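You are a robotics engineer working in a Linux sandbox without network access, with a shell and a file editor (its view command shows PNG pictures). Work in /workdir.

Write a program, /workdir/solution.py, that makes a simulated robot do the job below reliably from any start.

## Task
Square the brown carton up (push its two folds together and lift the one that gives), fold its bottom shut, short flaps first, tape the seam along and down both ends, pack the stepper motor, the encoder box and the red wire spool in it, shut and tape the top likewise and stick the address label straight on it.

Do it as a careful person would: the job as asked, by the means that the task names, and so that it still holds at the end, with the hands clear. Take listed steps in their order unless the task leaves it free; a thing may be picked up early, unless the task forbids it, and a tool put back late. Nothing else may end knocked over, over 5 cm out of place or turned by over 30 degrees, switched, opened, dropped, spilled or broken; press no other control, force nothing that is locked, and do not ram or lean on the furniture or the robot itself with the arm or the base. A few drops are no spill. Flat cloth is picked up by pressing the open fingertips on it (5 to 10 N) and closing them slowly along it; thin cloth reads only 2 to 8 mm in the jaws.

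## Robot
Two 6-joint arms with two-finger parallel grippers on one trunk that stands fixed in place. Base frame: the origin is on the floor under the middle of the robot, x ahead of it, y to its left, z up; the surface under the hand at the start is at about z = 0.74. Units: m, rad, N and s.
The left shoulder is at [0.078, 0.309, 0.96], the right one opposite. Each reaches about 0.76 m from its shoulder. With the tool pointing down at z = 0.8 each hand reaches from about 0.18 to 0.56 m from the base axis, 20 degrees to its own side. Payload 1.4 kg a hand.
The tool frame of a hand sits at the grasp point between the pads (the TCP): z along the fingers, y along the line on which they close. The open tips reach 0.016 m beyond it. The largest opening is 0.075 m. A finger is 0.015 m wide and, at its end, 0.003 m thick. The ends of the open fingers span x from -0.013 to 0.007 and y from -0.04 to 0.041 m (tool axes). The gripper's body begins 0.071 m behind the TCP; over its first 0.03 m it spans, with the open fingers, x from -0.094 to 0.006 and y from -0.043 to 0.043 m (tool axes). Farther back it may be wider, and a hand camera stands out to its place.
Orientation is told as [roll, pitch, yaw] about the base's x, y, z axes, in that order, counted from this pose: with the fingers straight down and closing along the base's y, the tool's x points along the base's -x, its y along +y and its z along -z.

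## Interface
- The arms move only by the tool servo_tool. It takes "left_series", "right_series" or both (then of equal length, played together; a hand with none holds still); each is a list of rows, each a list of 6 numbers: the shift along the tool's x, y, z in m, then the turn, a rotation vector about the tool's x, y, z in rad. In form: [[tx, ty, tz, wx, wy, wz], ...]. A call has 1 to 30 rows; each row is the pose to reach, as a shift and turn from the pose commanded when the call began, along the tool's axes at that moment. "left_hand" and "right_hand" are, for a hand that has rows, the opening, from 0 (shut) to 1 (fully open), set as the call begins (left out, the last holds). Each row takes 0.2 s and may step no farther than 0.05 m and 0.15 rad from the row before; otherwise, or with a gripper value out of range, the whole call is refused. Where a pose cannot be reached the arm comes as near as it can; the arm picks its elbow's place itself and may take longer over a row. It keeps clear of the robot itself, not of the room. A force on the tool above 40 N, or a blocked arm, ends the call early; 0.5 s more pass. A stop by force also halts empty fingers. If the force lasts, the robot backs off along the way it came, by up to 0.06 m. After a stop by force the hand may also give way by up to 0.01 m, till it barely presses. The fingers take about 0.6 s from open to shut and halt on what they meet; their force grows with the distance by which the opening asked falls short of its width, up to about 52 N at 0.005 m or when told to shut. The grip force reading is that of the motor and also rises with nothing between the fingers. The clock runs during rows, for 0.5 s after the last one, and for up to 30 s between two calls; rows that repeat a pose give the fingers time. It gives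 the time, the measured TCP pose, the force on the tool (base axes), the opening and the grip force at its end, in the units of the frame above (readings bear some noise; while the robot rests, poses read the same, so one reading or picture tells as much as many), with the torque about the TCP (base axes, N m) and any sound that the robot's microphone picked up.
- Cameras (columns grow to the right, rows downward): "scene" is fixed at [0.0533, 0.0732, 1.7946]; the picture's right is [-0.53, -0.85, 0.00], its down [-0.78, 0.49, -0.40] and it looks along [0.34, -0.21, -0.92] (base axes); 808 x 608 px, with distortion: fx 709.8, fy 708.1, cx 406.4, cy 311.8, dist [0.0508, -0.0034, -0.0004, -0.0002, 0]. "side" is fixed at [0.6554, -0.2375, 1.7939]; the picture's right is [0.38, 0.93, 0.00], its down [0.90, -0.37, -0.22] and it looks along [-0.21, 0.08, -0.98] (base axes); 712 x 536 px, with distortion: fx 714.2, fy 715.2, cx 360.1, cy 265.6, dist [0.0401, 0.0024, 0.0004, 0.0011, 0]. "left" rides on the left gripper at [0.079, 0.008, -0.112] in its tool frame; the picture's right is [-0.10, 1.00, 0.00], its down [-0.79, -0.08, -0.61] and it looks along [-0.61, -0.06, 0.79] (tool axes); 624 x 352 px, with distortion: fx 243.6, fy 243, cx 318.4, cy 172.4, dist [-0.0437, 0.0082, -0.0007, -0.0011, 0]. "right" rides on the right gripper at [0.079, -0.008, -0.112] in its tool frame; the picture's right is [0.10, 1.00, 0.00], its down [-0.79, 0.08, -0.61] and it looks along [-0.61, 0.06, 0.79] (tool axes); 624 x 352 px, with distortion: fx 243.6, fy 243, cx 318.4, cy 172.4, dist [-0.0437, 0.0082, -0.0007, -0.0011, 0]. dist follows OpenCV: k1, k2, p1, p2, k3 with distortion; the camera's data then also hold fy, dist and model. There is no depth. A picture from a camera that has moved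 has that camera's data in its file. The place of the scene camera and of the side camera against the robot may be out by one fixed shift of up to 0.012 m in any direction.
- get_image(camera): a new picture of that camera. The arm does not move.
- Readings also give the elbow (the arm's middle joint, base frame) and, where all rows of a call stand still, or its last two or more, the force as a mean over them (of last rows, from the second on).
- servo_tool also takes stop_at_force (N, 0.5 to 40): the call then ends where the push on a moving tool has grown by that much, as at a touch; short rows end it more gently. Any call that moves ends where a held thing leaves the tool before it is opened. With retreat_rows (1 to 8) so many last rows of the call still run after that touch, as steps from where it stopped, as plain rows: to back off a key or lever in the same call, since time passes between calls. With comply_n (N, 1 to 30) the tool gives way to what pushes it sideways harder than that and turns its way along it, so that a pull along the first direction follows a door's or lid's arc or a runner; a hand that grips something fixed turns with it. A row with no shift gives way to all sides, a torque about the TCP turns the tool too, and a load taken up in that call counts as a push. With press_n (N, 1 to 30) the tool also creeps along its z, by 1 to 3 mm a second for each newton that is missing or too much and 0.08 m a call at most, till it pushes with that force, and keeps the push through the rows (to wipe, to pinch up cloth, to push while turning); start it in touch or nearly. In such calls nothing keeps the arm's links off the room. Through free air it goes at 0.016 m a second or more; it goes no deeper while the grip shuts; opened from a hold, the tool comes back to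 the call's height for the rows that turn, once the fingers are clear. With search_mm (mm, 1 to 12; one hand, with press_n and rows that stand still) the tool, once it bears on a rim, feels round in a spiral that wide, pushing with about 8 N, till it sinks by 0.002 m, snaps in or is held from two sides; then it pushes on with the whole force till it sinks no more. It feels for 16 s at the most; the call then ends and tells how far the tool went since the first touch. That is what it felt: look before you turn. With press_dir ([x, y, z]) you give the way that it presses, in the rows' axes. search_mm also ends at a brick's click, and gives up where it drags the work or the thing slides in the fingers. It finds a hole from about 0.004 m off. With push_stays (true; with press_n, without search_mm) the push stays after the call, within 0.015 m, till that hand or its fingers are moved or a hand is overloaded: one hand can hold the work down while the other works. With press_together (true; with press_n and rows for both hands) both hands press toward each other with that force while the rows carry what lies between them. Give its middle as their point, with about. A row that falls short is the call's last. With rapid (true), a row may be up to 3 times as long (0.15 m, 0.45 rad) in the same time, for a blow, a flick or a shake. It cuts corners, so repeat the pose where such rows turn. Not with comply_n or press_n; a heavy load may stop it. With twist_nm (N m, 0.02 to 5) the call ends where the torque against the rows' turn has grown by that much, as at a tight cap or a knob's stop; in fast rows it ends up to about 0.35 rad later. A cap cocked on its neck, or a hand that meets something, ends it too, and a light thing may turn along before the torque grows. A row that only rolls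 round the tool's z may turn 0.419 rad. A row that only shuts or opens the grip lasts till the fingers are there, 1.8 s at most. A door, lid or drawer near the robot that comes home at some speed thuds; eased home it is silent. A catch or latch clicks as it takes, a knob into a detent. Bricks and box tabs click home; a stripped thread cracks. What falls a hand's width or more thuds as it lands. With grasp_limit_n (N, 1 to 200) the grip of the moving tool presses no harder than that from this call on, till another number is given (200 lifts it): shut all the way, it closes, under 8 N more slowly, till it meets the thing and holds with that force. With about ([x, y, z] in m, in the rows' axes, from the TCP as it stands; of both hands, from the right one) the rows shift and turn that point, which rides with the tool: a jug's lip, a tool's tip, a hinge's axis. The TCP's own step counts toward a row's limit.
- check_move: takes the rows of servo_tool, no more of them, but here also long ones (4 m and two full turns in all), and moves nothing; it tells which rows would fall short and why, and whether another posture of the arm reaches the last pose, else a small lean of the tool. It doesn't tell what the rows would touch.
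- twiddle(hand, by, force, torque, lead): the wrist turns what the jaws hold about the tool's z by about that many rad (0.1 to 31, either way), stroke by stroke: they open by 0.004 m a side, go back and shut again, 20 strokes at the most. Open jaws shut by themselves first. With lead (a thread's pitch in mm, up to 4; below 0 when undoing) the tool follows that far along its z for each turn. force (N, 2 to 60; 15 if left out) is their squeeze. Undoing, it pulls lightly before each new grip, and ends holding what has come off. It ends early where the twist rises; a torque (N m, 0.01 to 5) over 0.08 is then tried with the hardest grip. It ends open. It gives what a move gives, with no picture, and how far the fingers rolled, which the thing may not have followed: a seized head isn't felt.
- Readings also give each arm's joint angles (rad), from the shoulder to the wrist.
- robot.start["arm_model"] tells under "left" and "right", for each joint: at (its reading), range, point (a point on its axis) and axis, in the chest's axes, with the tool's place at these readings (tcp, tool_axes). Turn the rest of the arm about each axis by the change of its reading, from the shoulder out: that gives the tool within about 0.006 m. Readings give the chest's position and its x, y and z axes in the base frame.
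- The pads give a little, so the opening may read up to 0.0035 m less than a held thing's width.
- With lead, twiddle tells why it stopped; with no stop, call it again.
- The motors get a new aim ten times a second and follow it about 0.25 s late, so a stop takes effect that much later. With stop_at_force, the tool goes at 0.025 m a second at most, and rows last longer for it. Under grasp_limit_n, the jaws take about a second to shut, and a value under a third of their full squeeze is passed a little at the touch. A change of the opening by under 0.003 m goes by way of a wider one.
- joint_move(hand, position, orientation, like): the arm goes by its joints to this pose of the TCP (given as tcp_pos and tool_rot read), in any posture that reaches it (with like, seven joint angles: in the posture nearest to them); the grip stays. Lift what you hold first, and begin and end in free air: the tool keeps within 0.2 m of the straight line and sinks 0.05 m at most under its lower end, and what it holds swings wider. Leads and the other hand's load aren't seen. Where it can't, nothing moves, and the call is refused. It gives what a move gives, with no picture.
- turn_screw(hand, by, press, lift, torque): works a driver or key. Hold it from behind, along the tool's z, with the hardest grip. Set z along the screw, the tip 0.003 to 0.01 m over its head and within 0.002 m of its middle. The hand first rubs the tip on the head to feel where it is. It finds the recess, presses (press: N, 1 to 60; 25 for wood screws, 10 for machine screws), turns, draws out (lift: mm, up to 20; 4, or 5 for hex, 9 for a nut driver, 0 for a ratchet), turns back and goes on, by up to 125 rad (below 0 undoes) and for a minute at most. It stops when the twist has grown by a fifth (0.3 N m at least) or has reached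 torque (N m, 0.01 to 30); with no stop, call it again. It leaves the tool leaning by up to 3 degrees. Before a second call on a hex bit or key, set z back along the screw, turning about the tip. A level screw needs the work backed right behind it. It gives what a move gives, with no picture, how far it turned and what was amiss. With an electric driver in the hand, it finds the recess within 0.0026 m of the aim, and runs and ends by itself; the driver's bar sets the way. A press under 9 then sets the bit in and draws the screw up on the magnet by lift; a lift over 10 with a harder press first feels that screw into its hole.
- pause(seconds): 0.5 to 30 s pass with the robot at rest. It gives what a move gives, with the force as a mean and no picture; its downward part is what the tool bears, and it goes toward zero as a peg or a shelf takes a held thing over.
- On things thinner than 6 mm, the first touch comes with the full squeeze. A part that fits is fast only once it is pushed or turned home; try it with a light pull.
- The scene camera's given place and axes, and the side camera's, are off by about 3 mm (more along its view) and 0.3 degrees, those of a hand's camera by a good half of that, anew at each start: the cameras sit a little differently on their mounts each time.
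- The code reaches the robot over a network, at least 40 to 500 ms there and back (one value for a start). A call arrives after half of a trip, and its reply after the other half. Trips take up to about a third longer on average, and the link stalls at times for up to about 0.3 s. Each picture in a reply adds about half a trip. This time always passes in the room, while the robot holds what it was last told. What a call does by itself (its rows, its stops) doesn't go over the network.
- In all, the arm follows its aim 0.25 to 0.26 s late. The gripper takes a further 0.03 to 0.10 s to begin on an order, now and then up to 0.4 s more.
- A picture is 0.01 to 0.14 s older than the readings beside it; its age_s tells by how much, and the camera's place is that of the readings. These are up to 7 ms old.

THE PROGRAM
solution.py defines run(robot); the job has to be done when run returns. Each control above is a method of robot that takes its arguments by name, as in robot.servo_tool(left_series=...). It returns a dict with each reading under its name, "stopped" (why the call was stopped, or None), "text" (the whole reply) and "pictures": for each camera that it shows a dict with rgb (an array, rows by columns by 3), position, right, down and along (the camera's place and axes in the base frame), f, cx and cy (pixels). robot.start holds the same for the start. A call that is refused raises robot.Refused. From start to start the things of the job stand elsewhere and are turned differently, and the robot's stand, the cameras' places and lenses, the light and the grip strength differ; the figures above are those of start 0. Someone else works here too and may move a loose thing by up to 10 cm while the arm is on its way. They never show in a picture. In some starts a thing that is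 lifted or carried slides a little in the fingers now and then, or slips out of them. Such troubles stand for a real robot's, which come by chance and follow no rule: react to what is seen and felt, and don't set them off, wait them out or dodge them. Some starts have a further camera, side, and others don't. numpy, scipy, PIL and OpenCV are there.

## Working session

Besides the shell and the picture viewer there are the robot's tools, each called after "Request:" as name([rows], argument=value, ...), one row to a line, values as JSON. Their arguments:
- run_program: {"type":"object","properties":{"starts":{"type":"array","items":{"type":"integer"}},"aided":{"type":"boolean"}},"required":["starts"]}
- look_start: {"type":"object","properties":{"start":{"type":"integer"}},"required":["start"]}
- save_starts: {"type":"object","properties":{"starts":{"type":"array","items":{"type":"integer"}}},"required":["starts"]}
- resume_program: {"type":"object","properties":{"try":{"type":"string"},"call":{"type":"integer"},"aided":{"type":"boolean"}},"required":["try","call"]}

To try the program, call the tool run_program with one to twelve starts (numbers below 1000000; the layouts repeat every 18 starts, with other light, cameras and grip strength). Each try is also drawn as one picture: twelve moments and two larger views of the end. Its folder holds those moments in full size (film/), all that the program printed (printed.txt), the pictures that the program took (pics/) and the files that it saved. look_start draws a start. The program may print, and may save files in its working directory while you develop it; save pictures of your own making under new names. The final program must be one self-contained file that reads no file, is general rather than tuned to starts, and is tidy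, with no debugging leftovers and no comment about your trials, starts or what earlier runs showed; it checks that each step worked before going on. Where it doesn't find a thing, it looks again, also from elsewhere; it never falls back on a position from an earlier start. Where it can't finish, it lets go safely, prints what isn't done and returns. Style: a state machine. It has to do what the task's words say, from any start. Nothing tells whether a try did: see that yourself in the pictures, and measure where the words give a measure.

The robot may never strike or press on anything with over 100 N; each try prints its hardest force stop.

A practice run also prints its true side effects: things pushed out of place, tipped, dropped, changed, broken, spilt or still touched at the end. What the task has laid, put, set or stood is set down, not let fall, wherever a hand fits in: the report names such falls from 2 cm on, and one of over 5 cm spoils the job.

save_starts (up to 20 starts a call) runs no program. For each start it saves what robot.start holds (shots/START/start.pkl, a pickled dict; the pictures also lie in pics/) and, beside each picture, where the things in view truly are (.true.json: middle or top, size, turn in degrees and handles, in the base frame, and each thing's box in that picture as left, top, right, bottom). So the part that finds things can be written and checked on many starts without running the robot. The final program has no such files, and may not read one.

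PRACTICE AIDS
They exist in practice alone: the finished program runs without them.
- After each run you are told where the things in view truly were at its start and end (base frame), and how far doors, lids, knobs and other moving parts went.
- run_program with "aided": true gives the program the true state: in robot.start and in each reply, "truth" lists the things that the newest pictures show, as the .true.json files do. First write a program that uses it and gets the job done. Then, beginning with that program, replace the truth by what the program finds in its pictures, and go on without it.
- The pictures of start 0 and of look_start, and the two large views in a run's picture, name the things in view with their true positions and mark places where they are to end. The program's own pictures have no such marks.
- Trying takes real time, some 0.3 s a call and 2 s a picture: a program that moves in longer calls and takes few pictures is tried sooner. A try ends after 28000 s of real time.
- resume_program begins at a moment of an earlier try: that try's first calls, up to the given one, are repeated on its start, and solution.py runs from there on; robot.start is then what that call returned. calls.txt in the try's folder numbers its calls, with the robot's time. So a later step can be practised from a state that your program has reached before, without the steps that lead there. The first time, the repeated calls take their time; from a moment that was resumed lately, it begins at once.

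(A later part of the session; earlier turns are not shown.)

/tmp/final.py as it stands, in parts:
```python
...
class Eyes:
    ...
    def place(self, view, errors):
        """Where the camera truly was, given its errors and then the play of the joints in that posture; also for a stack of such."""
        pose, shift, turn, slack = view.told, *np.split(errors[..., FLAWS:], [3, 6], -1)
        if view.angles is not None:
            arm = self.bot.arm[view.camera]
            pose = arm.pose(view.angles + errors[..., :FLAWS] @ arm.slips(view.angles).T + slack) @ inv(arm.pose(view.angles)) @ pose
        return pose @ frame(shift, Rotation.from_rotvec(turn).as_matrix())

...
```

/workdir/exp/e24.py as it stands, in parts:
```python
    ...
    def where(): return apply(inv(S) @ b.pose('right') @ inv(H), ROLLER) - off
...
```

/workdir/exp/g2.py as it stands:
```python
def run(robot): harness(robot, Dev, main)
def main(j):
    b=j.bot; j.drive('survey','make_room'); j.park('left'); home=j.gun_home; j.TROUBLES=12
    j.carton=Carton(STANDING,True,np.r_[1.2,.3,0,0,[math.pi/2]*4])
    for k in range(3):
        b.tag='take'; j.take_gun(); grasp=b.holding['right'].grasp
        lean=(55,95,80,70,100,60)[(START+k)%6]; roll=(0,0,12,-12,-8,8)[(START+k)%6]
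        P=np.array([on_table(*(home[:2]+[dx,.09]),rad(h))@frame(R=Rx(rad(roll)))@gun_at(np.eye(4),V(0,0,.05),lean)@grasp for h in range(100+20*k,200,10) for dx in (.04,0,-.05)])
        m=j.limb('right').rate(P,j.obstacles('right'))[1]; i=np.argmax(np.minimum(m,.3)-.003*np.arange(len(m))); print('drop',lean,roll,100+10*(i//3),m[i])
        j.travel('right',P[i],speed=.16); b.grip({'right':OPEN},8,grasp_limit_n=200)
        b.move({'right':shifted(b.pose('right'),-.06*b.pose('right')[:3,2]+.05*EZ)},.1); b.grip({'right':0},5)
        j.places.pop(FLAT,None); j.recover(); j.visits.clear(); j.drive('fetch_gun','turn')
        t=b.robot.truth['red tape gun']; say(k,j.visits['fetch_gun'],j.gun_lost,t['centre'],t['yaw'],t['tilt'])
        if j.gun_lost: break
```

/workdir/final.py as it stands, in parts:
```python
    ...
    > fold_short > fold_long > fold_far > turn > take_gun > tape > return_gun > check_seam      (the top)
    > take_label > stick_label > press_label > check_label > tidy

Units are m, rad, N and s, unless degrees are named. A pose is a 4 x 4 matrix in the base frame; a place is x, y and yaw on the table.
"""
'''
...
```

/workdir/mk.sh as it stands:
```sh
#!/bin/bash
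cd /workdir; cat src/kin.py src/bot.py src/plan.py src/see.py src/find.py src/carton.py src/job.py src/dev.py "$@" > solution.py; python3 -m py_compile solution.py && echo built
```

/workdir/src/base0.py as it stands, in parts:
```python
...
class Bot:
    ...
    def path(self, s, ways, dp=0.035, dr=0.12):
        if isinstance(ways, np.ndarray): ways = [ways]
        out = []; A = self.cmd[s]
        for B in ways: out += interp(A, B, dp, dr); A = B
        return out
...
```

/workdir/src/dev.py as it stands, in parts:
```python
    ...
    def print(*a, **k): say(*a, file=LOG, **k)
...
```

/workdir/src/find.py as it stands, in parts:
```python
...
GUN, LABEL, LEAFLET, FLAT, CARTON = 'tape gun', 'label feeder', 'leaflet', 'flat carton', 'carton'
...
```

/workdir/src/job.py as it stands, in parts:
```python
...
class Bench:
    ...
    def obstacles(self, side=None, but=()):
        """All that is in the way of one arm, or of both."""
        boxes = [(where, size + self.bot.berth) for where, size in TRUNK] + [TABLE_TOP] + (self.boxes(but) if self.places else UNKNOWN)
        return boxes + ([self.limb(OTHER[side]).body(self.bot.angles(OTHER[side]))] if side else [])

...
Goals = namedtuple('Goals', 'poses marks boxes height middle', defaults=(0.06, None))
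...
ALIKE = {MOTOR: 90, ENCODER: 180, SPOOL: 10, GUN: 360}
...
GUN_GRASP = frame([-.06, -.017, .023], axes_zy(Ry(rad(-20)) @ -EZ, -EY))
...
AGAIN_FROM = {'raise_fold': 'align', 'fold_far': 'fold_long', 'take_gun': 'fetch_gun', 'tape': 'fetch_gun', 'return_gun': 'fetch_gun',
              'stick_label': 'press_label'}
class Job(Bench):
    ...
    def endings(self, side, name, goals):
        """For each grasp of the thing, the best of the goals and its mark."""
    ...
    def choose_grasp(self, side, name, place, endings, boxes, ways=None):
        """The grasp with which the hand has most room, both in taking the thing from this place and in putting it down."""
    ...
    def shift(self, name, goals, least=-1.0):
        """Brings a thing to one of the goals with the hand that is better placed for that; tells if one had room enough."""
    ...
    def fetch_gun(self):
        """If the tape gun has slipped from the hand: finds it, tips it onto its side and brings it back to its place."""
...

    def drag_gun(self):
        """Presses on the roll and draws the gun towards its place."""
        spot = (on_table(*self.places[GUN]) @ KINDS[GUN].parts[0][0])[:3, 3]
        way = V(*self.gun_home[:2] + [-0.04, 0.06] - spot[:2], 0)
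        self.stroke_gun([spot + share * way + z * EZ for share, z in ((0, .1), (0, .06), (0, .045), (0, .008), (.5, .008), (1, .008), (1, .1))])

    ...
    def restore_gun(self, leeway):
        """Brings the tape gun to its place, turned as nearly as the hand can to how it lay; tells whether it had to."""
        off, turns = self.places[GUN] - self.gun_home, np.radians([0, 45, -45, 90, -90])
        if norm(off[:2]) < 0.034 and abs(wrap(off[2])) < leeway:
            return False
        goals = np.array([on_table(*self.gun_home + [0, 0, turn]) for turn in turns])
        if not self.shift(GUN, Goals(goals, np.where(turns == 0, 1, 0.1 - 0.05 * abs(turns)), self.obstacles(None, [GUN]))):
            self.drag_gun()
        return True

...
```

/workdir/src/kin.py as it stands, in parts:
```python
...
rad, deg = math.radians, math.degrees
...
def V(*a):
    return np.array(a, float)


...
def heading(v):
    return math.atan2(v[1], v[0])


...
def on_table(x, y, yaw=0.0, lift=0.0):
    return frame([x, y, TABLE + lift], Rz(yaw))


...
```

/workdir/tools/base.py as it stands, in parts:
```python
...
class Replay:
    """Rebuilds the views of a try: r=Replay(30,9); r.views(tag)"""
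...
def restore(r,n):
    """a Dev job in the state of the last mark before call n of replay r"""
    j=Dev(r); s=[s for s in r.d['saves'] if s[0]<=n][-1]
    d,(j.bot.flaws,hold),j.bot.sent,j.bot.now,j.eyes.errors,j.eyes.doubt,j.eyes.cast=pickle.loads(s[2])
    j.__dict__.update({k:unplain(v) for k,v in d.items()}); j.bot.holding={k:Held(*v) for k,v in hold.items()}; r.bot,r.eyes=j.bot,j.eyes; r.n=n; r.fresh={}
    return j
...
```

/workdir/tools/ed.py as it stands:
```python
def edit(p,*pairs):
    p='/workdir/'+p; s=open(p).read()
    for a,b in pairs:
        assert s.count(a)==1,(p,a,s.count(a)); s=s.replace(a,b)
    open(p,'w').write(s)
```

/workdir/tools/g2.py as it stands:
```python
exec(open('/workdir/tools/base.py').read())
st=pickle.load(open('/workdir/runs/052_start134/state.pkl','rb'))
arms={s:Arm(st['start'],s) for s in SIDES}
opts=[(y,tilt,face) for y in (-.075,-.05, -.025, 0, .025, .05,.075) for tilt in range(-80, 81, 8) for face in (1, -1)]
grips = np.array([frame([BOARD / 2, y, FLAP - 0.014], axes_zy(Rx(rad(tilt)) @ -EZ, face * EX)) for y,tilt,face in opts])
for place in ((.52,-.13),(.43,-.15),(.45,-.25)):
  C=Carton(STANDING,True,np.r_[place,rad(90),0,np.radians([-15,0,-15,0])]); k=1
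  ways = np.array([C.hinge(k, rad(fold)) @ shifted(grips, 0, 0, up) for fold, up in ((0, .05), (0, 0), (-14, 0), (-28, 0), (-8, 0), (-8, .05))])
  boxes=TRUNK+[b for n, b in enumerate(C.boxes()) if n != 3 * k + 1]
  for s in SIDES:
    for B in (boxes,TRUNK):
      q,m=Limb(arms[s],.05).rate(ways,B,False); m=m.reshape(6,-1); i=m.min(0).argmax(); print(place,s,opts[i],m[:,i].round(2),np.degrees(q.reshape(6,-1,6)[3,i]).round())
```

Request:
run_program(starts=[13,15,4], aided=true)

```text
start 13: the program ran to its end; ended at 304 s after 136 calls; force stops 0; side effects: none; picture: runs/061_start13/film.png
truly, at the start (base frame, m): brown carton middle [0.411, -0.183, 0.742], turned -87.0 degrees; stepper motor middle [0.516, 0.013, 0.77], turned -65.0 degrees; brown carton inside top [0.371, -0.185, 0.823], turned -87.0 degrees; encoder box middle [0.559, 0.105, 0.762], turned 74.0 degrees; red wire spool middle [0.399, 0.015, 0.759], turned -20.0 degrees; address label middle [0.663, -0.031, 0.815], turned -88.0 degrees; brown carton left bottom flap middle [0.327, -0.158, 0.748], turned to 0.0 degrees (shut 90.0, open 0.0); brown carton front bottom flap middle [0.325, -0.188, 0.742], turned to 0.0 degrees (shut 90.0, open 0.0); brown carton left wall middle [0.409, -0.153, 0.748], turned to 2.0 degrees (shut 90.0, open 0.0); brown carton back bottom flap middle [0.334, -0.348, 0.751], turned to 0.0 degrees (shut 90.0, open 0.0); brown carton left top flap middle [0.491, -0.148, 0.748], turned to 0.0 degrees (shut 90.0, open 0.0); brown carton back wall middle [0.421, -0.342, 0.751], turned to 178.0 degrees (shut 90.0, open 0.0); brown carton right bottom flap middle [0.34, -0.377, 0.745], turned to -0.0 degrees (shut 90.0, open 0.0); brown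 carton front top flap middle [0.497, -0.178, 0.742], turned to 0.0 degrees (shut 90.0, open 0.0); brown carton right wall middle [0.422, -0.373, 0.745], turned to 2.0 degrees (shut 90.0, open 0.0); brown carton back top flap middle [0.507, -0.337, 0.751], turned to 0.0 degrees (shut 90.0, open 0.0)
truly, at the end (base frame, m): brown carton middle [0.36, -0.148, 0.742], turned -60.0 degrees; stepper motor middle [0.516, 0.013, 0.77], turned -65.0 degrees; brown carton inside top [0.326, -0.168, 0.823], turned -60.0 degrees; encoder box middle [0.559, 0.105, 0.762], turned 74.0 degrees; red wire spool middle [0.393, 0.024, 0.759], turned -22.0 degrees; address label middle [0.663, -0.031, 0.815], turned -88.0 degrees; red tape gun middle [0.553, -0.559, 0.769], turned 147.0 degrees; brown carton right bottom flap middle [0.383, -0.354, 0.745], turned to -0.0 degrees (shut 90.0, open 0.0); brown carton right wall middle [0.455, -0.313, 0.745], turned to 2.0 degrees (shut 90.0, open 0.0); brown carton back bottom flap middle [0.365, -0.33, 0.751], turned to 0.0 degrees (shut 90.0, open 0.0); brown carton back wall middle [0.439, -0.287, 0.751], turned to 178.0 degrees (shut 90.0, open 0.0); brown carton right top flap middle [0.526, -0.272, 0.745], turned to 0.0 degrees (shut 90.0, open 0.0); brown carton back top flap middle [0.514, -0.244, 0.751], turned to 0.0 degrees (shut 90.0, open 0.0); carton leaflet middle [0.828, -0.331, 0.873], turned -89.0 degrees; brown carton front bottom flap middle [0.285, -0.191, 0.742], turned to 0.1 degrees (shut 90.0, open 0.0)
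truly, parts that move: brown carton left bottom flap turns from 90 (shut) to 0 (open) degrees: 0 at the start, 0 to 0 on the way, 0 at the end; brown carton front bottom flap turns from 90 (shut) to 0 (open) degrees: 0 at the start, 0 to 0.1 on the way, 0.1 at the end; brown carton left wall turns from 90 (shut) to 0 (open) degrees: 2 at the start, 2 to 2 on the way, 2 at the end; brown carton back bottom flap turns from 90 (shut) to 0 (open) degrees: 0 at the start, 0 to 0 on the way, 0 at the end; brown carton left top flap turns from 90 (shut) to 0 (open) degrees: 0 at the start, 0 to 0 on the way, 0 at the end; brown carton back wall turns from 90 (shut) to 0 (open) degrees: 178 at the start, 178 to 178 on the way, 178 at the end; brown carton right bottom flap turns from 90 (shut) to 0 (open) degrees: -0 at the start, -0 to -0 on the way, -0 at the end; brown carton front top flap turns from 90 (shut) to 0 (open) degrees: 0 at the start, 0 to 0.1 on the way, 0.1 at the end
0 13 True [0.553, -0.559, 0.769] 147.0 0

start 15: the program ran to its end; ended at 411 s after 179 calls; force stops 0; side effects: none; picture: runs/061_start15/film.png
truly, at the start (base frame, m): brown carton middle [0.423, -0.207, 0.742], turned -78.0 degrees; stepper motor middle [0.668, -0.087, 0.77], turned 89.0 degrees; brown carton inside top [0.384, -0.215, 0.823], turned -78.0 degrees; encoder box middle [0.528, -0.014, 0.762], turned -158.0 degrees; red wire spool middle [0.417, 0.067, 0.759], turned -119.0 degrees; address label middle [0.631, 0.049, 0.815], turned -76.0 degrees; brown carton left bottom flap middle [0.336, -0.194, 0.748], turned to 0.0 degrees (shut 90.0, open 0.0); brown carton front bottom flap middle [0.339, -0.224, 0.742], turned to 0.0 degrees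 (shut 90.0, open 0.0); brown carton left wall middle [0.417, -0.177, 0.748], turned to 2.0 degrees (shut 90.0, open 0.0); brown carton back bottom flap middle [0.371, -0.381, 0.751], turned to 0.0 degrees (shut 90.0, open 0.0); brown carton left top flap middle [0.498, -0.16, 0.748], turned to 0.0 degrees (shut 90.0, open 0.0); brown carton back wall middle [0.456, -0.363, 0.751], turned to 178.0 degrees (shut 90.0, open 0.0); brown carton front top flap middle [0.508, -0.189, 0.742], turned to 0.0 degrees (shut 90.0, open 0.0); brown carton right bottom flap middle [0.381, -0.409, 0.745], turned to -0.0 degrees (shut 90.0, open 0.0); brown carton right wall middle [0.462, -0.393, 0.745], turned to 2.0 degrees (shut 90.0, open 0.0); brown carton back top flap middle [0.54, -0.345, 0.751], turned to 0.0 degrees (shut 90.0, open 0.0)
truly, at the end (base frame, m): brown carton middle [0.376, -0.158, 0.742], turned -63.0 degrees; stepper motor middle [0.668, -0.087, 0.77], turned 89.0 degrees; brown carton inside top [0.34, -0.176, 0.823], turned -63.0 degrees; encoder box middle [0.528, -0.014, 0.762], turned -158.0 degrees; red wire spool middle [0.417, 0.067, 0.759], turned -119.0 degrees; address label middle [0.631, 0.049, 0.815], turned -76.0 degrees; red tape gun middle [0.555, -0.553, 0.769], turned 168.0 degrees; brown carton right bottom flap middle [0.389, -0.364, 0.745], turned to 0.1 degrees (shut 90.0, open 0.0); brown carton right wall middle [0.463, -0.327, 0.745], turned to 2.0 degrees (shut 90.0, open 0.0); brown carton back bottom flap middle [0.372, -0.339, 0.751], turned to 0.0 degrees (shut 90.0, open 0.0); brown carton back wall middle [0.449, -0.3, 0.751], turned to 178.0 degrees (shut 90.0, open 0.0); brown carton right top flap middle [0.536,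 -0.289, 0.744], turned to -0.1 degrees (shut 90.0, open 0.0); brown carton back top flap middle [0.526, -0.26, 0.751], turned to 0.4 degrees (shut 90.0, open 0.0); carton leaflet middle [0.879, -0.327, 0.873], turned -92.0 degrees; brown carton front bottom flap middle [0.299, -0.197, 0.742], turned to 0.0 degrees (shut 90.0, open 0.0)
truly, parts that move: brown carton left bottom flap turns from 90 (shut) to 0 (open) degrees: 0 at the start, 0 to 0 on the way, 0 at the end; brown carton front bottom flap turns from 90 (shut) to 0 (open) degrees: 0 at the start, 0 to 0 on the way, 0 at the end; brown carton left wall turns from 90 (shut) to 0 (open) degrees: 2 at the start, 2 to 2 on the way, 2 at the end; brown carton back bottom flap turns from 90 (shut) to 0 (open) degrees: 0 at the start, 0 to 0 on the way, 0 at the end; brown carton left top flap turns from 90 (shut) to 0 (open) degrees: 0 at the start, 0 to 0 on the way, 0 at the end; brown carton back wall turns from 90 (shut) to 0 (open) degrees: 178 at the start, 178 to 178 on the way, 178 at the end; brown carton front top flap turns from 90 (shut) to 0 (open) degrees: 0 at the start, 0 to 0 on the way, 0 at the end; brown carton right bottom flap turns from 90 (shut) to 0 (open) degrees: -0 at the start, -0 to 0.1 on the way, 0.1 at the end
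0 3 False [0.551, -0.629, 0.769] 13.0 0
1 13 True [0.555, -0.553, 0.769] 168.0 0

start 4: the program ran to its end; ended at 416 s after 222 calls; force stops 0; side effects: none; picture: runs/061_start4/film.png
truly, at the start (base frame, m): brown carton middle [0.503, -0.122, 0.742], turned -71.0 degrees; stepper motor middle [0.682, -0.048, 0.77], turned -71.0 degrees; brown carton inside top [0.466, -0.136, 0.823], turned -71.0 degrees; encoder box middle [0.506, 0.149, 0.762], turned 149.0 degrees; red wire spool middle [0.405, 0.048, 0.759], turned 105.0 degrees; address label middle [0.664, 0.167, 0.815], turned -70.0 degrees; brown carton left bottom flap middle [0.416, -0.121, 0.748], turned to 0.0 degrees (shut 90.0, open 0.0); brown carton front bottom flap middle [0.422, -0.151, 0.742], turned to 0.0 degrees (shut 90.0, open 0.0); brown carton left wall middle [0.493, -0.094, 0.748], turned to 2.0 degrees (shut 90.0, open 0.0); brown carton back bottom flap middle [0.475, -0.302, 0.751], turned to 0.0 degrees (shut 90.0, open 0.0); brown carton right bottom flap middle [0.489, -0.329, 0.745], turned to -0.0 degrees (shut 90.0, open 0.0); brown carton left top flap middle [0.571, -0.067, 0.748], turned to 0.0 degrees (shut 90.0, open 0.0); brown carton back wall middle [0.557, -0.273, 0.751], turned to 178.0 degrees (shut 90.0, open 0.0); brown carton front top flap middle [0.585, -0.094, 0.742], turned to 0.0 degrees (shut 90.0, open 0.0); brown carton right wall middle [0.567, -0.302, 0.745], turned to 2.0 degrees (shut 90.0, open 0.0); brown carton back top flap middle [0.638, -0.245, 0.751], turned to 0.0 degrees (shut 90.0, open 0.0)
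truly, at the end (base frame, m): brown carton middle [0.498, -0.071, 0.742], turned -81.0 degrees; stepper motor middle [0.682, -0.048, 0.77], turned -71.0 degrees; brown carton inside top [0.459, -0.077, 0.823], turned -81.0 degrees; encoder box middle [0.506, 0.149, 0.762], turned 149.0 degrees; red wire spool middle [0.404, 0.049, 0.759], turned 106.0 degrees; address label middle [0.664, 0.167, 0.815], turned -70.0 degrees; brown carton right bottom flap middle [0.448, -0.272, 0.745], turned to 0.1 degrees (shut 90.0, open 0.0); brown carton back bottom flap middle [0.439, -0.243, 0.751], turned to 0.2 degrees (shut 90.0, open 0.0); red tape gun middle [0.641, -0.565, 0.767], turned 151.0 degrees; brown carton right wall middle [0.53, -0.258, 0.745], turned to 2.0 degrees (shut 90.0, open 0.0); brown carton back wall middle [0.525, -0.229, 0.751], turned to 178.0 degrees (shut 90.0, open 0.0)
truly, parts that move: brown carton left bottom flap turns from 90 (shut) to 0 (open) degrees: 0 at the start, 0 to 0.2 on the way, 0.2 at the end; brown carton front bottom flap turns from 90 (shut) to 0 (open) degrees: 0 at the start, 0 to 0.1 on the way, 0 at the end; brown carton left wall turns from 90 (shut) to 0 (open) degrees: 2 at the start, 2 to 2 on the way, 2 at the end; brown carton back bottom flap turns from 90 (shut) to 0 (open) degrees: 0 at the start, 0 to 0.2 on the way, 0.2 at the end; brown carton right bottom flap turns from 90 (shut) to 0 (open) degrees: -0 at the start, -0 to 0.2 on the way, 0.1 at the end; brown carton left top flap turns from 90 (shut) to 0 (open) degrees: 0 at the start, -0.4 to 0 on the way, -0.3 at the end; brown carton back wall turns from 90 (shut) to 0 (open) degrees: 178 at the start, 178 to 178 on the way, 178 at the end; brown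 carton front top flap turns from 90 (shut) to 0 (open) degrees: 0 at the start, 0 to 0.6 on the way, 0.6 at the end
0 4 False [0.556, -0.515, 0.769] 9.0 0
1 3 False [0.562, -0.511, 0.769] 9.0 0
2 10 True [0.641, -0.565, 0.767] 151.0 176
```

```bash
cd /workdir; for s in 13 15 4; do echo "--- $s"; grep -v "^==" runs/061_start$s/log.txt | cut -c1-150 | grep -v RECOVER | tail -n 24 | head -16; done; cat tools/base.py | head -50; sed -n 18,31p src/job.py; sed -n 1274,1285p src/job.py
```

```text
--- 13
#43 tip (-40 29 -119) 1.000 569,-472,839 |r 429,-620,940 lag 0,-2,-1 F -1,8,1 |=
#52 fit tape gun share 0.58 err -2,-2,-2 
#52 tip (-40 29 60) 1.000 655,-469,777 |=
#61 fit tape gun share 0.22 err 43,-84,180 
fetch_gun: the tape gun is not to be made out
#70 fit tape gun share 0.45 err -1,-2,2 
#70 tip (-59 14 -119) 1.000 536,-544,777 |=
#78 fit tape gun share 0.44 err -1,-6,-2 
#78 tip (-80 14 29) 1.000 526,-555,777 |=
#86 fit tape gun share 0.44 err -2,-8,-1 
#86 tip (-80 14 29) 1.000 523,-556,777 |r 447,-622,950 lag -1,-2,-4 F 1,-7,0 |=
#94 fit tape gun share 0.47 err -2,-6,-1 
#94 tip (-80 14 29) 1.000 521,-554,777 |r 445,-623,948 lag -2,-2,-2 F -3,11,-1 |=
#102 fit tape gun share 0.44 err -1,-6,-1 
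#102 tip (-80 14 29) 1.000 521,-553,777 |r 443,-621,946 lag -1,-2,0 F 0,-2,0 |=
#110 fit tape gun share 0.43 err -2,-7,-1 
--- 15
#86 tip (-40 45 29) 1.000 545,-512,839 |=
#94 fit tape gun share 0.65 err 0,1,-1 
#94 tip (-40 29 60) 1.000 648,-485,777 |r 428,-621,922 lag 0,-1,-2 F -1,5,0 |=
#103 fit tape gun share 0.28 err -54,32,111 
fetch_gun: the tape gun is not to be made out
#112 fit tape gun share 0.53 err -3,-2,-1 
#112 tip (-59 14 59) 1.000 529,-556,777 |r 401,-578,949 lag 0,0,-2 F 1,-7,0 |=
#120 fit tape gun share 0.47 err -3,-2,-1 
#120 tip (-80 14 29) 1.000 526,-556,777 |r 443,-648,921 lag -1,-1,-1 F 0,2,1 |=
#128 fit tape gun share 0.48 err -3,-3,-1 
#128 tip (-80 14 -149) 1.000 523,-555,777 |r 449,-610,950 lag -1,-1,-3 F -2,10,0 |=
#137 fit tape gun share 0.50 err -3,-1,2 
#137 tip (-80 14 -149) 1.000 521,-555,777 |=
#145 fit tape gun share 0.49 err -3,-1,2 
#145 tip (-80 14 -149) 1.000 521,-556,777 |=
#153 fit tape gun share 0.45 err -4,-1,2 
--- 4
#123 gripped 0.021 4,-4,8 |r 518,-540,756 lag -3,4,-9 F -2,0,2 |=
drop 55 0 100 1.0
#138 fit tape gun share 0.22 err 6,-24,6 
fetch_gun: the tape gun is not to be made out
#147 fit tape gun share 0.27 err 6,3,-18 
fetch_gun: the tape gun is not to be made out
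#156 fit tape gun share 0.13 err 2,2,-11 
fetch_gun: the tape gun is not to be made out
#165 fit tape gun share 0.16 err -10,-47,11 
fetch_gun: the tape gun is not to be made out
#174 fit tape gun share 0.22 err 7,1,-18 
fetch_gun: the tape gun is not to be made out
#183 fit tape gun share 0.18 err -19,-53,11 
fetch_gun: the tape gun is not to be made out
#192 fit tape gun share 0.27 err 6,1,-20 
fetch_gun: the tape gun is not to be made out
import os,sys,glob,pickle,json,time
for f in ('kin','bot','plan','see','find','carton','job'): exec(open('/workdir/src/%s.py'%f).read())
np.set_printoptions(precision=3,suppress=True,linewidth=220)
class Fake:
    Refused=KeyError
    def __init__(s,start): s.start=start
def shot(s): return pickle.load(open(f'/workdir/shots/{s}/start.pkl','rb'))
def describe(T):
    z = T[:3, 2]; y = heading(z); t = math.acos(-z[2]); r = rotvec(tilted(y, t).T @ T[:3, :3])[2]
    return '(%d %d %d)' % (deg(y), deg(t), deg(r))
def draw(view,parts,col=(0,255,0),im=None,gain=None):
    if im is None:
        im=view.rgb[:,:,::-1].astype(np.float32); im=np.clip(im*(gain or 130/im.mean()),0,255); im[view.hidden>0]=im[view.hidden>0]*.7+[60,0,0]; im=im.astype(np.uint8).copy()
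    if len(parts):
        for p in view.outline(parts,3): cv2.circle(im,(int(round(p[3])),int(round(p[4]))),0,col,-1)
    return im
def sheet(ims,cols,scale=1,name='/workdir/v/a.png'):
    h=max(i.shape[0] for i in ims); w=max(i.shape[1] for i in ims)
    ims=[cv2.copyMakeBorder(i,0,h-i.shape[0],0,w-i.shape[1],0) for i in ims]; ims+=[ims[0]*0]*(-len(ims)%cols)
    cv2.imwrite(name,cv2.resize(np.vstack([np.hstack(ims[i:i+cols]) for i in range(0,len(ims),cols)]),None,fx=scale,fy=scale,interpolation=cv2.INTER_AREA if scale<1 else cv2.INTER_CUBIC))
def label(im,t): return cv2.putText(im,str(t),(3,16),0,.6,(0,255,255),2)
exec(open('/workdir/src/dev.py').read())
class Replay:
    """Rebuilds the views of a try: r=Replay(30,9); r.views(tag)"""
    Refused=KeyError
    def __init__(s,n,start=None):
        s.dir=glob.glob('/workdir/runs/%03d_start%s'%(n,'*' if start is None else start))[0]; s.d=pickle.load(open(s.dir+'/state.pkl','rb'))
        s.no=int(s.dir.split('start')[-1]); s.files=sorted(f for f in glob.glob(s.dir+'/pics/*.png') if '/000_' not in f)
        s.start=dict(s.d['start']); s.start['pictures']=s.d.get('pictures') or {f.split('_')[-1][:-4]:s.load(f) for f in glob.glob(s.dir+'/pics/000_*.png')}
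        s.bot=Bot(s); s.eyes=Eyes(s.bot); s.truth=s.d['log'][max(s.d['log'])]['truth']
    def load(s,f):
        c=json.load(open(f[:-4]+'.json')); c['rgb']=cv2.imread(f)[:,:,::-1].copy(); return c
    def get_image(s,camera): return dict(pictures={camera:s.load(s.file)})
    def view(s,k):
        n,cam,tag=s.d['pics'][k]; s.file=s.files[k]; assert cam in s.file.split('/')[-1]
        s.bot.now=s.d['log'][n]['now']; v=s.eyes.shoot(cam); v.n=n; v.tag=tag; v.truth=s.d['log'][n]['truth']; return v
    def views(s,*tags): return [s.view(k) for k,p in enumerate(s.d['pics']) if not tags or p[2] in tags]
def restore(r,n):
    """a Dev job in the state of the last mark before call n of replay r"""
    j=Dev(r); s=[s for s in r.d['saves'] if s[0]<=n][-1]
    d,(j.bot.flaws,hold),j.bot.sent,j.bot.now,j.eyes.errors,j.eyes.doubt,j.eyes.cast=pickle.loads(s[2])
    j.__dict__.update({k:unplain(v) for k,v in d.items()}); j.bot.holding={k:Held(*v) for k,v in hold.items()}; r.bot,r.eyes=j.bot,j.eyes; r.n=n; r.fresh={}
    return j
def slope_of(view,p):
    ray=V(*p[:2],TABLE+.02)-view.pose[:3,3]; return deg(math.acos(-ray[2]/norm(ray)))
    def limb(self, side, opening=None):
        held = self.bot.holding.get(side)
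        return Limb(self.bot.arm[side], self.bot.opening(side) if opening is None else opening, load_of(*held) if held else NO_LOAD)

    def boxes(self, but=()):
        but = [*but, *(held.name for held in self.bot.holding.values())]
        boxes = [b for name, place in self.places.items() if name not in but for b in boxes_of(name, place, self.rests.get(name, np.eye(4)))]
        return boxes + (self.carton.boxes() if self.carton and CARTON not in but else [])

    def obstacles(self, side=None, but=()):
        """All that is in the way of one arm, or of both."""
        boxes = [(where, size + self.bot.berth) for where, size in TRUNK] + [TABLE_TOP] + (self.boxes(but) if self.places else UNKNOWN)
        return boxes + ([self.limb(OTHER[side]).body(self.bot.angles(OTHER[side]))] if side else [])


    def tidy(self):
        """Turns the tape gun back to how it lay, and takes the hands away."""
        if self.gun_lost and self.visits['tidy'] == 1:
            print('Not done: the tape gun is not back in its place.')
        else:
            self.sight_gun()
            if self.restore_gun(rad(24)):
                return 'tidy'
        self.park(*SIDES)

    def best(self, side, tip, Rs, opening=0.0):
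```

```bash
cd /workdir; cat > tools/n6.py <<'E'
exec(open('/workdir/tools/base.py').read())
r=Replay(61,13); j=restore(r,80); print(j.places[GUN], j.gun_home, GUN_GRASP[:3,3], ALIKE[GUN])
turns=np.radians([0,45,-45,90,-90]); goals=np.array([on_table(*j.gun_home+[0,0,t]) for t in turns])
G=Goals(goals, np.where(turns == 0, 1, 0.1 - 0.05 * abs(turns)), j.obstacles(None,[GUN]))
E=j.endings('right',GUN,G); print(E[1]); print([round(deg(heading(e[:3,0]))) for e in E[0]])
boxes=j.obstacles(None,[GUN])
for xy in ((.555,-.555),(.48,-.5),(.62,-.45),(.42,-.45)):
    out=[]
    for yaw in range(0,360,15):
        p=j.choose_grasp('right',GUN,V(*xy,rad(yaw)),E,boxes); f=j.choose_grasp('right',GUN,V(*xy,rad(yaw)),(E[0],E[1]*0+1),boxes)
        out.append('%d:%.1f/%.1f'%(yaw,p.mark,f.mark))
    print(xy,' '.join(out))
E
python3 tools/n6.py; grep -n "def tilted" -A5 src/kin.py; grep -n "def rate" -A22 src/plan.py
```

```text
[ 0.561 -0.568  2.533] [ 0.543 -0.614  0.188] [-0.06  -0.017  0.023] 360
[-1.418 -0.053  0.061  0.061  0.658  0.91   0.91   0.91   0.91   0.91   0.91   0.91   0.816  0.313 -2.477 -1.258 -0.74  -0.651 -0.568 -0.493 -0.425 -0.364 -0.31  -0.264 -0.225 -0.194]
[-79, -34, -34, -34, 11, 11, 11, 11, 11, 11, 11, 11, 11, 11, -79, -79, -79, -79, -79, -79, -79, -79, -79, -79, -79, -79]
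(0.555, -0.555) 0:0.9/1.0 15:0.9/1.0 30:0.9/1.0 45:0.9/0.9 60:-0.1/-0.1 75:-0.7/-0.5 90:-1.5/-0.8 105:-2.5/-1.5 120:-2.8/-2.4 135:-2.9/-2.9 150:-3.2/-3.2 165:-2.8/-2.4 180:-2.2/-1.1 195:-1.5/-0.7 210:-0.7/-0.6 225:-0.6/0.3 240:-0.1/0.9 255:0.9/1.0 270:0.9/1.0 285:0.9/1.0 300:0.9/1.0 315:0.9/1.0 330:0.9/1.0 345:0.9/1.0
(0.48, -0.5) 0:0.9/1.0 15:0.9/1.0 30:0.9/1.0 45:0.9/1.0 60:0.9/1.0 75:0.9/1.0 90:0.6/1.0 105:-0.0/1.0 120:-0.7/1.0 135:-0.7/1.0 150:-0.7/1.0 165:-0.6/1.0 180:-0.6/1.0 195:-0.4/1.0 210:0.2/1.0 225:0.8/1.0 240:0.9/1.0 255:0.9/1.0 270:0.9/1.0 285:0.9/1.0 300:0.9/1.0 315:0.9/1.0 330:0.9/1.0 345:0.9/1.0
(0.62, -0.45) 0:0.9/1.0 15:0.9/1.0 30:0.9/1.0 45:0.9/1.0 60:0.7/0.7 75:-0.6/-0.6 90:-2.5/-1.5 105:-3.0/-3.0 120:-4.2/-4.2 135:-5.1/-5.1 150:-5.6/-5.6 165:-5.9/-5.9 180:-4.7/-4.7 195:-3.4/-3.4 210:-2.7/-1.8 225:-1.5/-0.7 240:-0.6/-0.5 255:-0.1/-0.1 270:0.9/1.0 285:0.9/1.0 300:0.9/1.0 315:0.9/1.0 330:0.9/1.0 345:0.9/1.0
(0.42, -0.45) 0:0.9/1.0 15:0.9/1.0 30:0.9/1.0 45:0.9/1.0 60:0.9/1.0 75:0.9/1.0 90:0.8/1.0 105:0.1/1.0 120:-0.3/1.0 135:-0.3/1.0 150:-0.3/1.0 165:-0.3/1.0 180:-0.3/1.0 195:-0.2/1.0 210:-0.0/1.0 225:0.6/1.0 240:0.9/1.0 255:0.9/1.0 270:0.9/1.0 285:0.9/1.0 300:0.9/1.0 315:0.9/1.0 330:0.9/1.0 345:0.9/1.0
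98:def tilted(yaw, tilt, roll=0.0):
99-    """Tool axes that point `tilt` out of the vertical towards the heading `yaw`."""
100-    return Rz(yaw) @ Ry(-tilt) @ R_DOWN @ Rz(roll)
101-
102-
103-def tip_at(p, R):
69:    def rate(self, poses, boxes, touching=True):
70-        """Joint angles and a mark for each pose: 1 is ample room in the joints and round the hand, 0 is none."""
71-        q, room = self.arm.solve(np.reshape(poses, (-1, 4, 4)))
72-        mark = np.minimum(room / 0.3, 1)
73-        ok = mark > -0.5
74-        if ok.any() and boxes:
75-            free = self.clearance(q[ok], boxes) / self.room
76-            mark[ok] = np.minimum(mark[ok], free[:, ~self.tips if touching else slice(None)].min(1))
77-        return q, mark
78-
79-    def chain(self, stations, keep=250):
80-        """One pose from each station (poses, boxes), so that all are well marked and the joints move little."""
81-        cost, chains, before = V(0), [[]], None
82-        for poses, boxes in stations:
83-            q, mark = self.rate(poses, boxes)
84-            own = 3 * (1 - mark) ** 2
85-            top = np.argsort(own, kind='stable')[:max(keep, np.sum(mark > 0.6))]
86-            total = cost[:, None] + (np.zeros(len(top)) if before is None else ((before[:, None] - q[top]) ** 2).sum(-1))
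87-            chains = [chains[j] + [poses[i]] for i, j in zip(top, total.argmin(0))]
88-            cost, before = total.min(0) + own[top], q[top]
89-        return chains[int(cost.argmin())]
90-
91-    def route(self, start, goal, boxes):
```

```bash
cd /workdir; python3 - <<'E'
import sys; sys.path.insert(0,'tools')
from ed import edit
edit('src/job.py',
("""    def drag_gun(self):
        \"\"\"Presses on the roll and draws the gun towards its place.\"\"\"
""","""    def drag_gun(self, place):
        \"\"\"Presses on the roll and draws it to this place.\"\"\"
"""),
("way = V(*self.gun_home[:2] + [-0.04, 0.06] - spot[:2], 0)","way = V(*place[:2] - spot[:2], 0)"),
("""        \"\"\"Brings the tape gun to its place, turned as nearly as the hand can to how it lay; tells whether it had to.\"\"\"
        off, turns = self.places[GUN] - self.gun_home, np.radians([0, 45, -45, 90, -90])
""","""        \"\"\"Brings the tape gun to its place as it lay, or else a stage nearer to that; tells whether it had to.\"\"\"
        home = self.gun_home
        off, handy = self.places[GUN] - home, V(home[0] - 0.13, self.bot.arm['right'].base[1] - 0.17, home[2] - rad(125))
"""),
("""        goals = np.array([on_table(*self.gun_home + [0, 0, turn]) for turn in turns])
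        if not self.shift(GUN, Goals(goals, np.where(turns == 0, 1, 0.1 - 0.05 * abs(turns)), self.obstacles(None, [GUN]))):
            self.drag_gun()
""","""        goals = np.array([on_table(*home + [0, 0, rad(turn)]) for turn in (0, 45, -45, 90, -90)] + [on_table(*handy)])
        if not self.shift(GUN, Goals(goals, V(1, .06, .06, .02, .02, 0), self.obstacles(None, [GUN])), -0.5):
            self.drag_gun(handy)
"""))
edit('final.py',("""    > take_label > stick_label > press_label > check_label > tidy

""","""    > take_label > stick_label > press_label > check_label > tidy

After trouble, the job goes on from an earlier state (AGAIN_FROM), or by way of spread or fetch_gun.
"""))
E
grep -n "AGAIN_FROM =" -A3 src/job.py | cut -c1-200; grep -n "'spread'" src/job.py | cut -c1-160; ./mk.sh exp/g2.py
```

```text
269:AGAIN_FROM = {'raise_fold': 'align', 'fold_far': 'fold_long', 'take_gun': 'fetch_gun', 'tape': 'fetch_gun', 'return_gun': 'fetch_gun',
270-              'stick_label': 'press_label'}
271-
272-
812:            return 'spread' if jammed else 'fold_long'
823:            return 'spread'
831:        self.note('spread', describe(push[0]), describe(push[-1]), str(self.limb('right', 0).rate(np.array(push), boxes)[1].round(2)), str(self.limb('left',
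838:        self.note('spread')
built
```

Request:
run_program(starts=[13,15], aided=true)

```text
start 13: the program ran to its end; ended at 513 s after 248 calls; force stops 0; side effects: none; picture: runs/062_start13/film.png
truly, at the start (base frame, m): brown carton middle [0.411, -0.183, 0.742], turned -87.0 degrees; stepper motor middle [0.516, 0.013, 0.77], turned -65.0 degrees; brown carton inside top [0.371, -0.185, 0.823], turned -87.0 degrees; encoder box middle [0.559, 0.105, 0.762], turned 74.0 degrees; red wire spool middle [0.399, 0.015, 0.759], turned -20.0 degrees; address label middle [0.663, -0.031, 0.815], turned -88.0 degrees; brown carton left bottom flap middle [0.327, -0.158, 0.748], turned to 0.0 degrees (shut 90.0, open 0.0); brown carton front bottom flap middle [0.325, -0.188, 0.742], turned to 0.0 degrees (shut 90.0, open 0.0); brown carton left wall middle [0.409, -0.153, 0.748], turned to 2.0 degrees (shut 90.0, open 0.0); brown carton back bottom flap middle [0.334, -0.348, 0.751], turned to 0.0 degrees (shut 90.0, open 0.0); brown carton left top flap middle [0.491, -0.148, 0.748], turned to 0.0 degrees (shut 90.0, open 0.0); brown carton back wall middle [0.421, -0.342, 0.751], turned to 178.0 degrees (shut 90.0, open 0.0); brown carton right bottom flap middle [0.34, -0.377, 0.745], turned to -0.0 degrees (shut 90.0, open 0.0); brown carton front top flap middle [0.497, -0.178, 0.742], turned to 0.0 degrees (shut 90.0, open 0.0); brown carton right wall middle [0.422, -0.373, 0.745], turned to 2.0 degrees (shut 90.0, open 0.0); brown carton back top flap middle [0.507, -0.337, 0.751], turned to 0.0 degrees (shut 90.0, open 0.0)
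truly, at the end (base frame, m): brown carton middle [0.362, -0.144, 0.742], turned -62.0 degrees; stepper motor middle [0.516, 0.013, 0.77], turned -65.0 degrees; brown carton inside top [0.327, -0.163, 0.823], turned -62.0 degrees; encoder box middle [0.559, 0.105, 0.762], turned 74.0 degrees; red wire spool middle [0.392, 0.024, 0.759], turned -24.0 degrees; address label middle [0.663, -0.031, 0.815], turned -88.0 degrees; brown carton right bottom flap middle [0.379, -0.351, 0.745], turned to -0.0 degrees (shut 90.0, open 0.0); brown carton back bottom flap middle [0.362, -0.326, 0.751], turned to 0.4 degrees (shut 90.0, open 0.0); brown carton right wall middle [0.452, -0.312, 0.745], turned to 2.0 degrees (shut 90.0, open 0.0); brown carton back wall middle [0.438, -0.285, 0.751], turned to 178.0 degrees (shut 90.0, open 0.0); brown carton front bottom flap middle [0.286, -0.185, 0.742], turned to 0.0 degrees (shut 90.0, open 0.0); brown carton left bottom flap middle [0.275, -0.157, 0.748], turned to 0.0 degrees (shut 90.0, open 0.0); red tape gun middle [0.63, -0.484, 0.767], turned -112.0 degrees; brown carton right top flap middle [0.525, -0.272, 0.745], turned to 0.0 degrees (shut 90.0, open 0.0); brown carton back top flap middle [0.514, -0.244, 0.751], turned to 0.1 degrees (shut 90.0, open 0.0)
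truly, parts that move: brown carton left bottom flap turns from 90 (shut) to 0 (open) degrees: 0 at the start, 0 to 0 on the way, 0 at the end; brown carton front bottom flap turns from 90 (shut) to 0 (open) degrees: 0 at the start, 0 to 0 on the way, 0 at the end; brown carton left wall turns from 90 (shut) to 0 (open) degrees: 2 at the start, 2 to 2 on the way, 2 at the end; brown carton back bottom flap turns from 90 (shut) to 0 (open) degrees: 0 at the start, 0 to 0.4 on the way, 0.4 at the end; brown carton left top flap turns from 90 (shut) to 0 (open) degrees: 0 at the start, 0 to 0 on the way, 0 at the end; brown carton back wall turns from 90 (shut) to 0 (open) degrees: 178 at the start, 178 to 178 on the way, 178 at the end; brown carton right bottom flap turns from 90 (shut) to 0 (open) degrees: -0 at the start, -0 to -0 on the way, -0 at the end; brown carton front top flap turns from 90 (shut) to 0 (open) degrees: 0 at the start, 0 to 0.1 on the way, 0.1 at the end
0 10 False [0.552, -0.621, 0.769] 11.0 0
1 10 True [0.63, -0.484, 0.767] -112.0 176

start 15: the program ran to its end; ended at 458 s after 205 calls; force stops 0; side effects: none; picture: runs/062_start15/film.png
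truly, at the start (base frame, m): brown carton middle [0.423, -0.207, 0.742], turned -78.0 degrees; stepper motor middle [0.668, -0.087, 0.77], turned 89.0 degrees; brown carton inside top [0.384, -0.215, 0.823], turned -78.0 degrees; encoder box middle [0.528, -0.014, 0.762], turned -158.0 degrees; red wire spool middle [0.417, 0.067, 0.759], turned -119.0 degrees; address label middle [0.631, 0.049, 0.815], turned -76.0 degrees; brown carton left bottom flap middle [0.336, -0.194, 0.748], turned to 0.0 degrees (shut 90.0, open 0.0); brown carton front bottom flap middle [0.339, -0.224, 0.742], turned to 0.0 degrees (shut 90.0, open 0.0); brown carton left wall middle [0.417, -0.177, 0.748], turned to 2.0 degrees (shut 90.0, open 0.0); brown carton back bottom flap middle [0.371, -0.381, 0.751], turned to 0.0 degrees (shut 90.0, open 0.0); brown carton left top flap middle [0.498, -0.16, 0.748], turned to 0.0 degrees (shut 90.0, open 0.0); brown carton back wall middle [0.456, -0.363, 0.751], turned to 178.0 degrees (shut 90.0, open 0.0); brown carton front top flap middle [0.508, -0.189, 0.742], turned to 0.0 degrees (shut 90.0, open 0.0); brown carton right bottom flap middle [0.381, -0.409, 0.745], turned to -0.0 degrees (shut 90.0, open 0.0); brown carton right wall middle [0.462, -0.393, 0.745], turned to 2.0 degrees (shut 90.0, open 0.0); brown carton back top flap middle [0.54, -0.345, 0.751], turned to 0.0 degrees (shut 90.0, open 0.0)
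truly, at the end (base frame, m): brown carton middle [0.362, -0.143, 0.742], turned -61.0 degrees; stepper motor middle [0.668, -0.087, 0.77], turned 89.0 degrees; brown carton inside top [0.327, -0.162, 0.823], turned -61.0 degrees; encoder box middle [0.528, -0.014, 0.762], turned -158.0 degrees; red wire spool middle [0.417, 0.067, 0.759], turned -119.0 degrees; address label middle [0.631, 0.049, 0.815], turned -76.0 degrees; red tape gun middle [0.546, -0.612, 0.769], turned 11.0 degrees; brown carton right bottom flap middle [0.382, -0.349, 0.745], turned to 0.0 degrees (shut 90.0, open 0.0); brown carton back bottom flap middle [0.364, -0.325, 0.751], turned to 0.4 degrees (shut 90.0, open 0.0); brown carton right wall middle [0.454, -0.309, 0.745], turned to 2.0 degrees (shut 90.0, open 0.0); brown carton back wall middle [0.44, -0.283, 0.751], turned to 178.0 degrees (shut 90.0, open 0.0); brown carton right top flap middle [0.526, -0.269, 0.745], turned to 0.0 degrees (shut 90.0, open 0.0); brown carton back top flap middle [0.515, -0.24, 0.751], turned to 0.4 degrees (shut 90.0, open 0.0)
truly, parts that move: brown carton left bottom flap turns from 90 (shut) to 0 (open) degrees: 0 at the start, 0 to 0 on the way, 0 at the end; brown carton front bottom flap turns from 90 (shut) to 0 (open) degrees: 0 at the start, 0 to 0.1 on the way, 0.1 at the end; brown carton left wall turns from 90 (shut) to 0 (open) degrees: 2 at the start, 2 to 2 on the way, 2 at the end; brown carton back bottom flap turns from 90 (shut) to 0 (open) degrees: 0 at the start, 0 to 0.4 on the way, 0.4 at the end; brown carton left top flap turns from 90 (shut) to 0 (open) degrees: 0 at the start, 0 to 0 on the way, 0 at the end; brown carton back wall turns from 90 (shut) to 0 (open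) degrees: 178 at the start, 178 to 178 on the way, 178 at the end; brown carton front top flap turns from 90 (shut) to 0 (open) degrees: 0 at the start, 0 to 0.1 on the way, 0.1 at the end; brown carton right bottom flap turns from 90 (shut) to 0 (open) degrees: -0 at the start, -0 to 0.1 on the way, 0 at the end
0 3 False [0.553, -0.626, 0.769] 10.0 0
1 7 False [0.555, -0.617, 0.769] 9.0 0
2 4 False [0.546, -0.612, 0.769] 11.0 0
```

```bash
cd /workdir; python3 final.py; wc solution.py; grep -n "truth\|DEV\|VERBOSE\|open(" solution.py | head; cp solution.py old/final_063.py; mkdir -p old/src_063; cp src/*.py old/src_063/; df -h /workdir | tail -1
```

```text
undefined set()
2322 lines, longest 167 over 150: 15
  2321  16228 128485 solution.py
/dev/vda        252G  3.1G   79G   4% /
```

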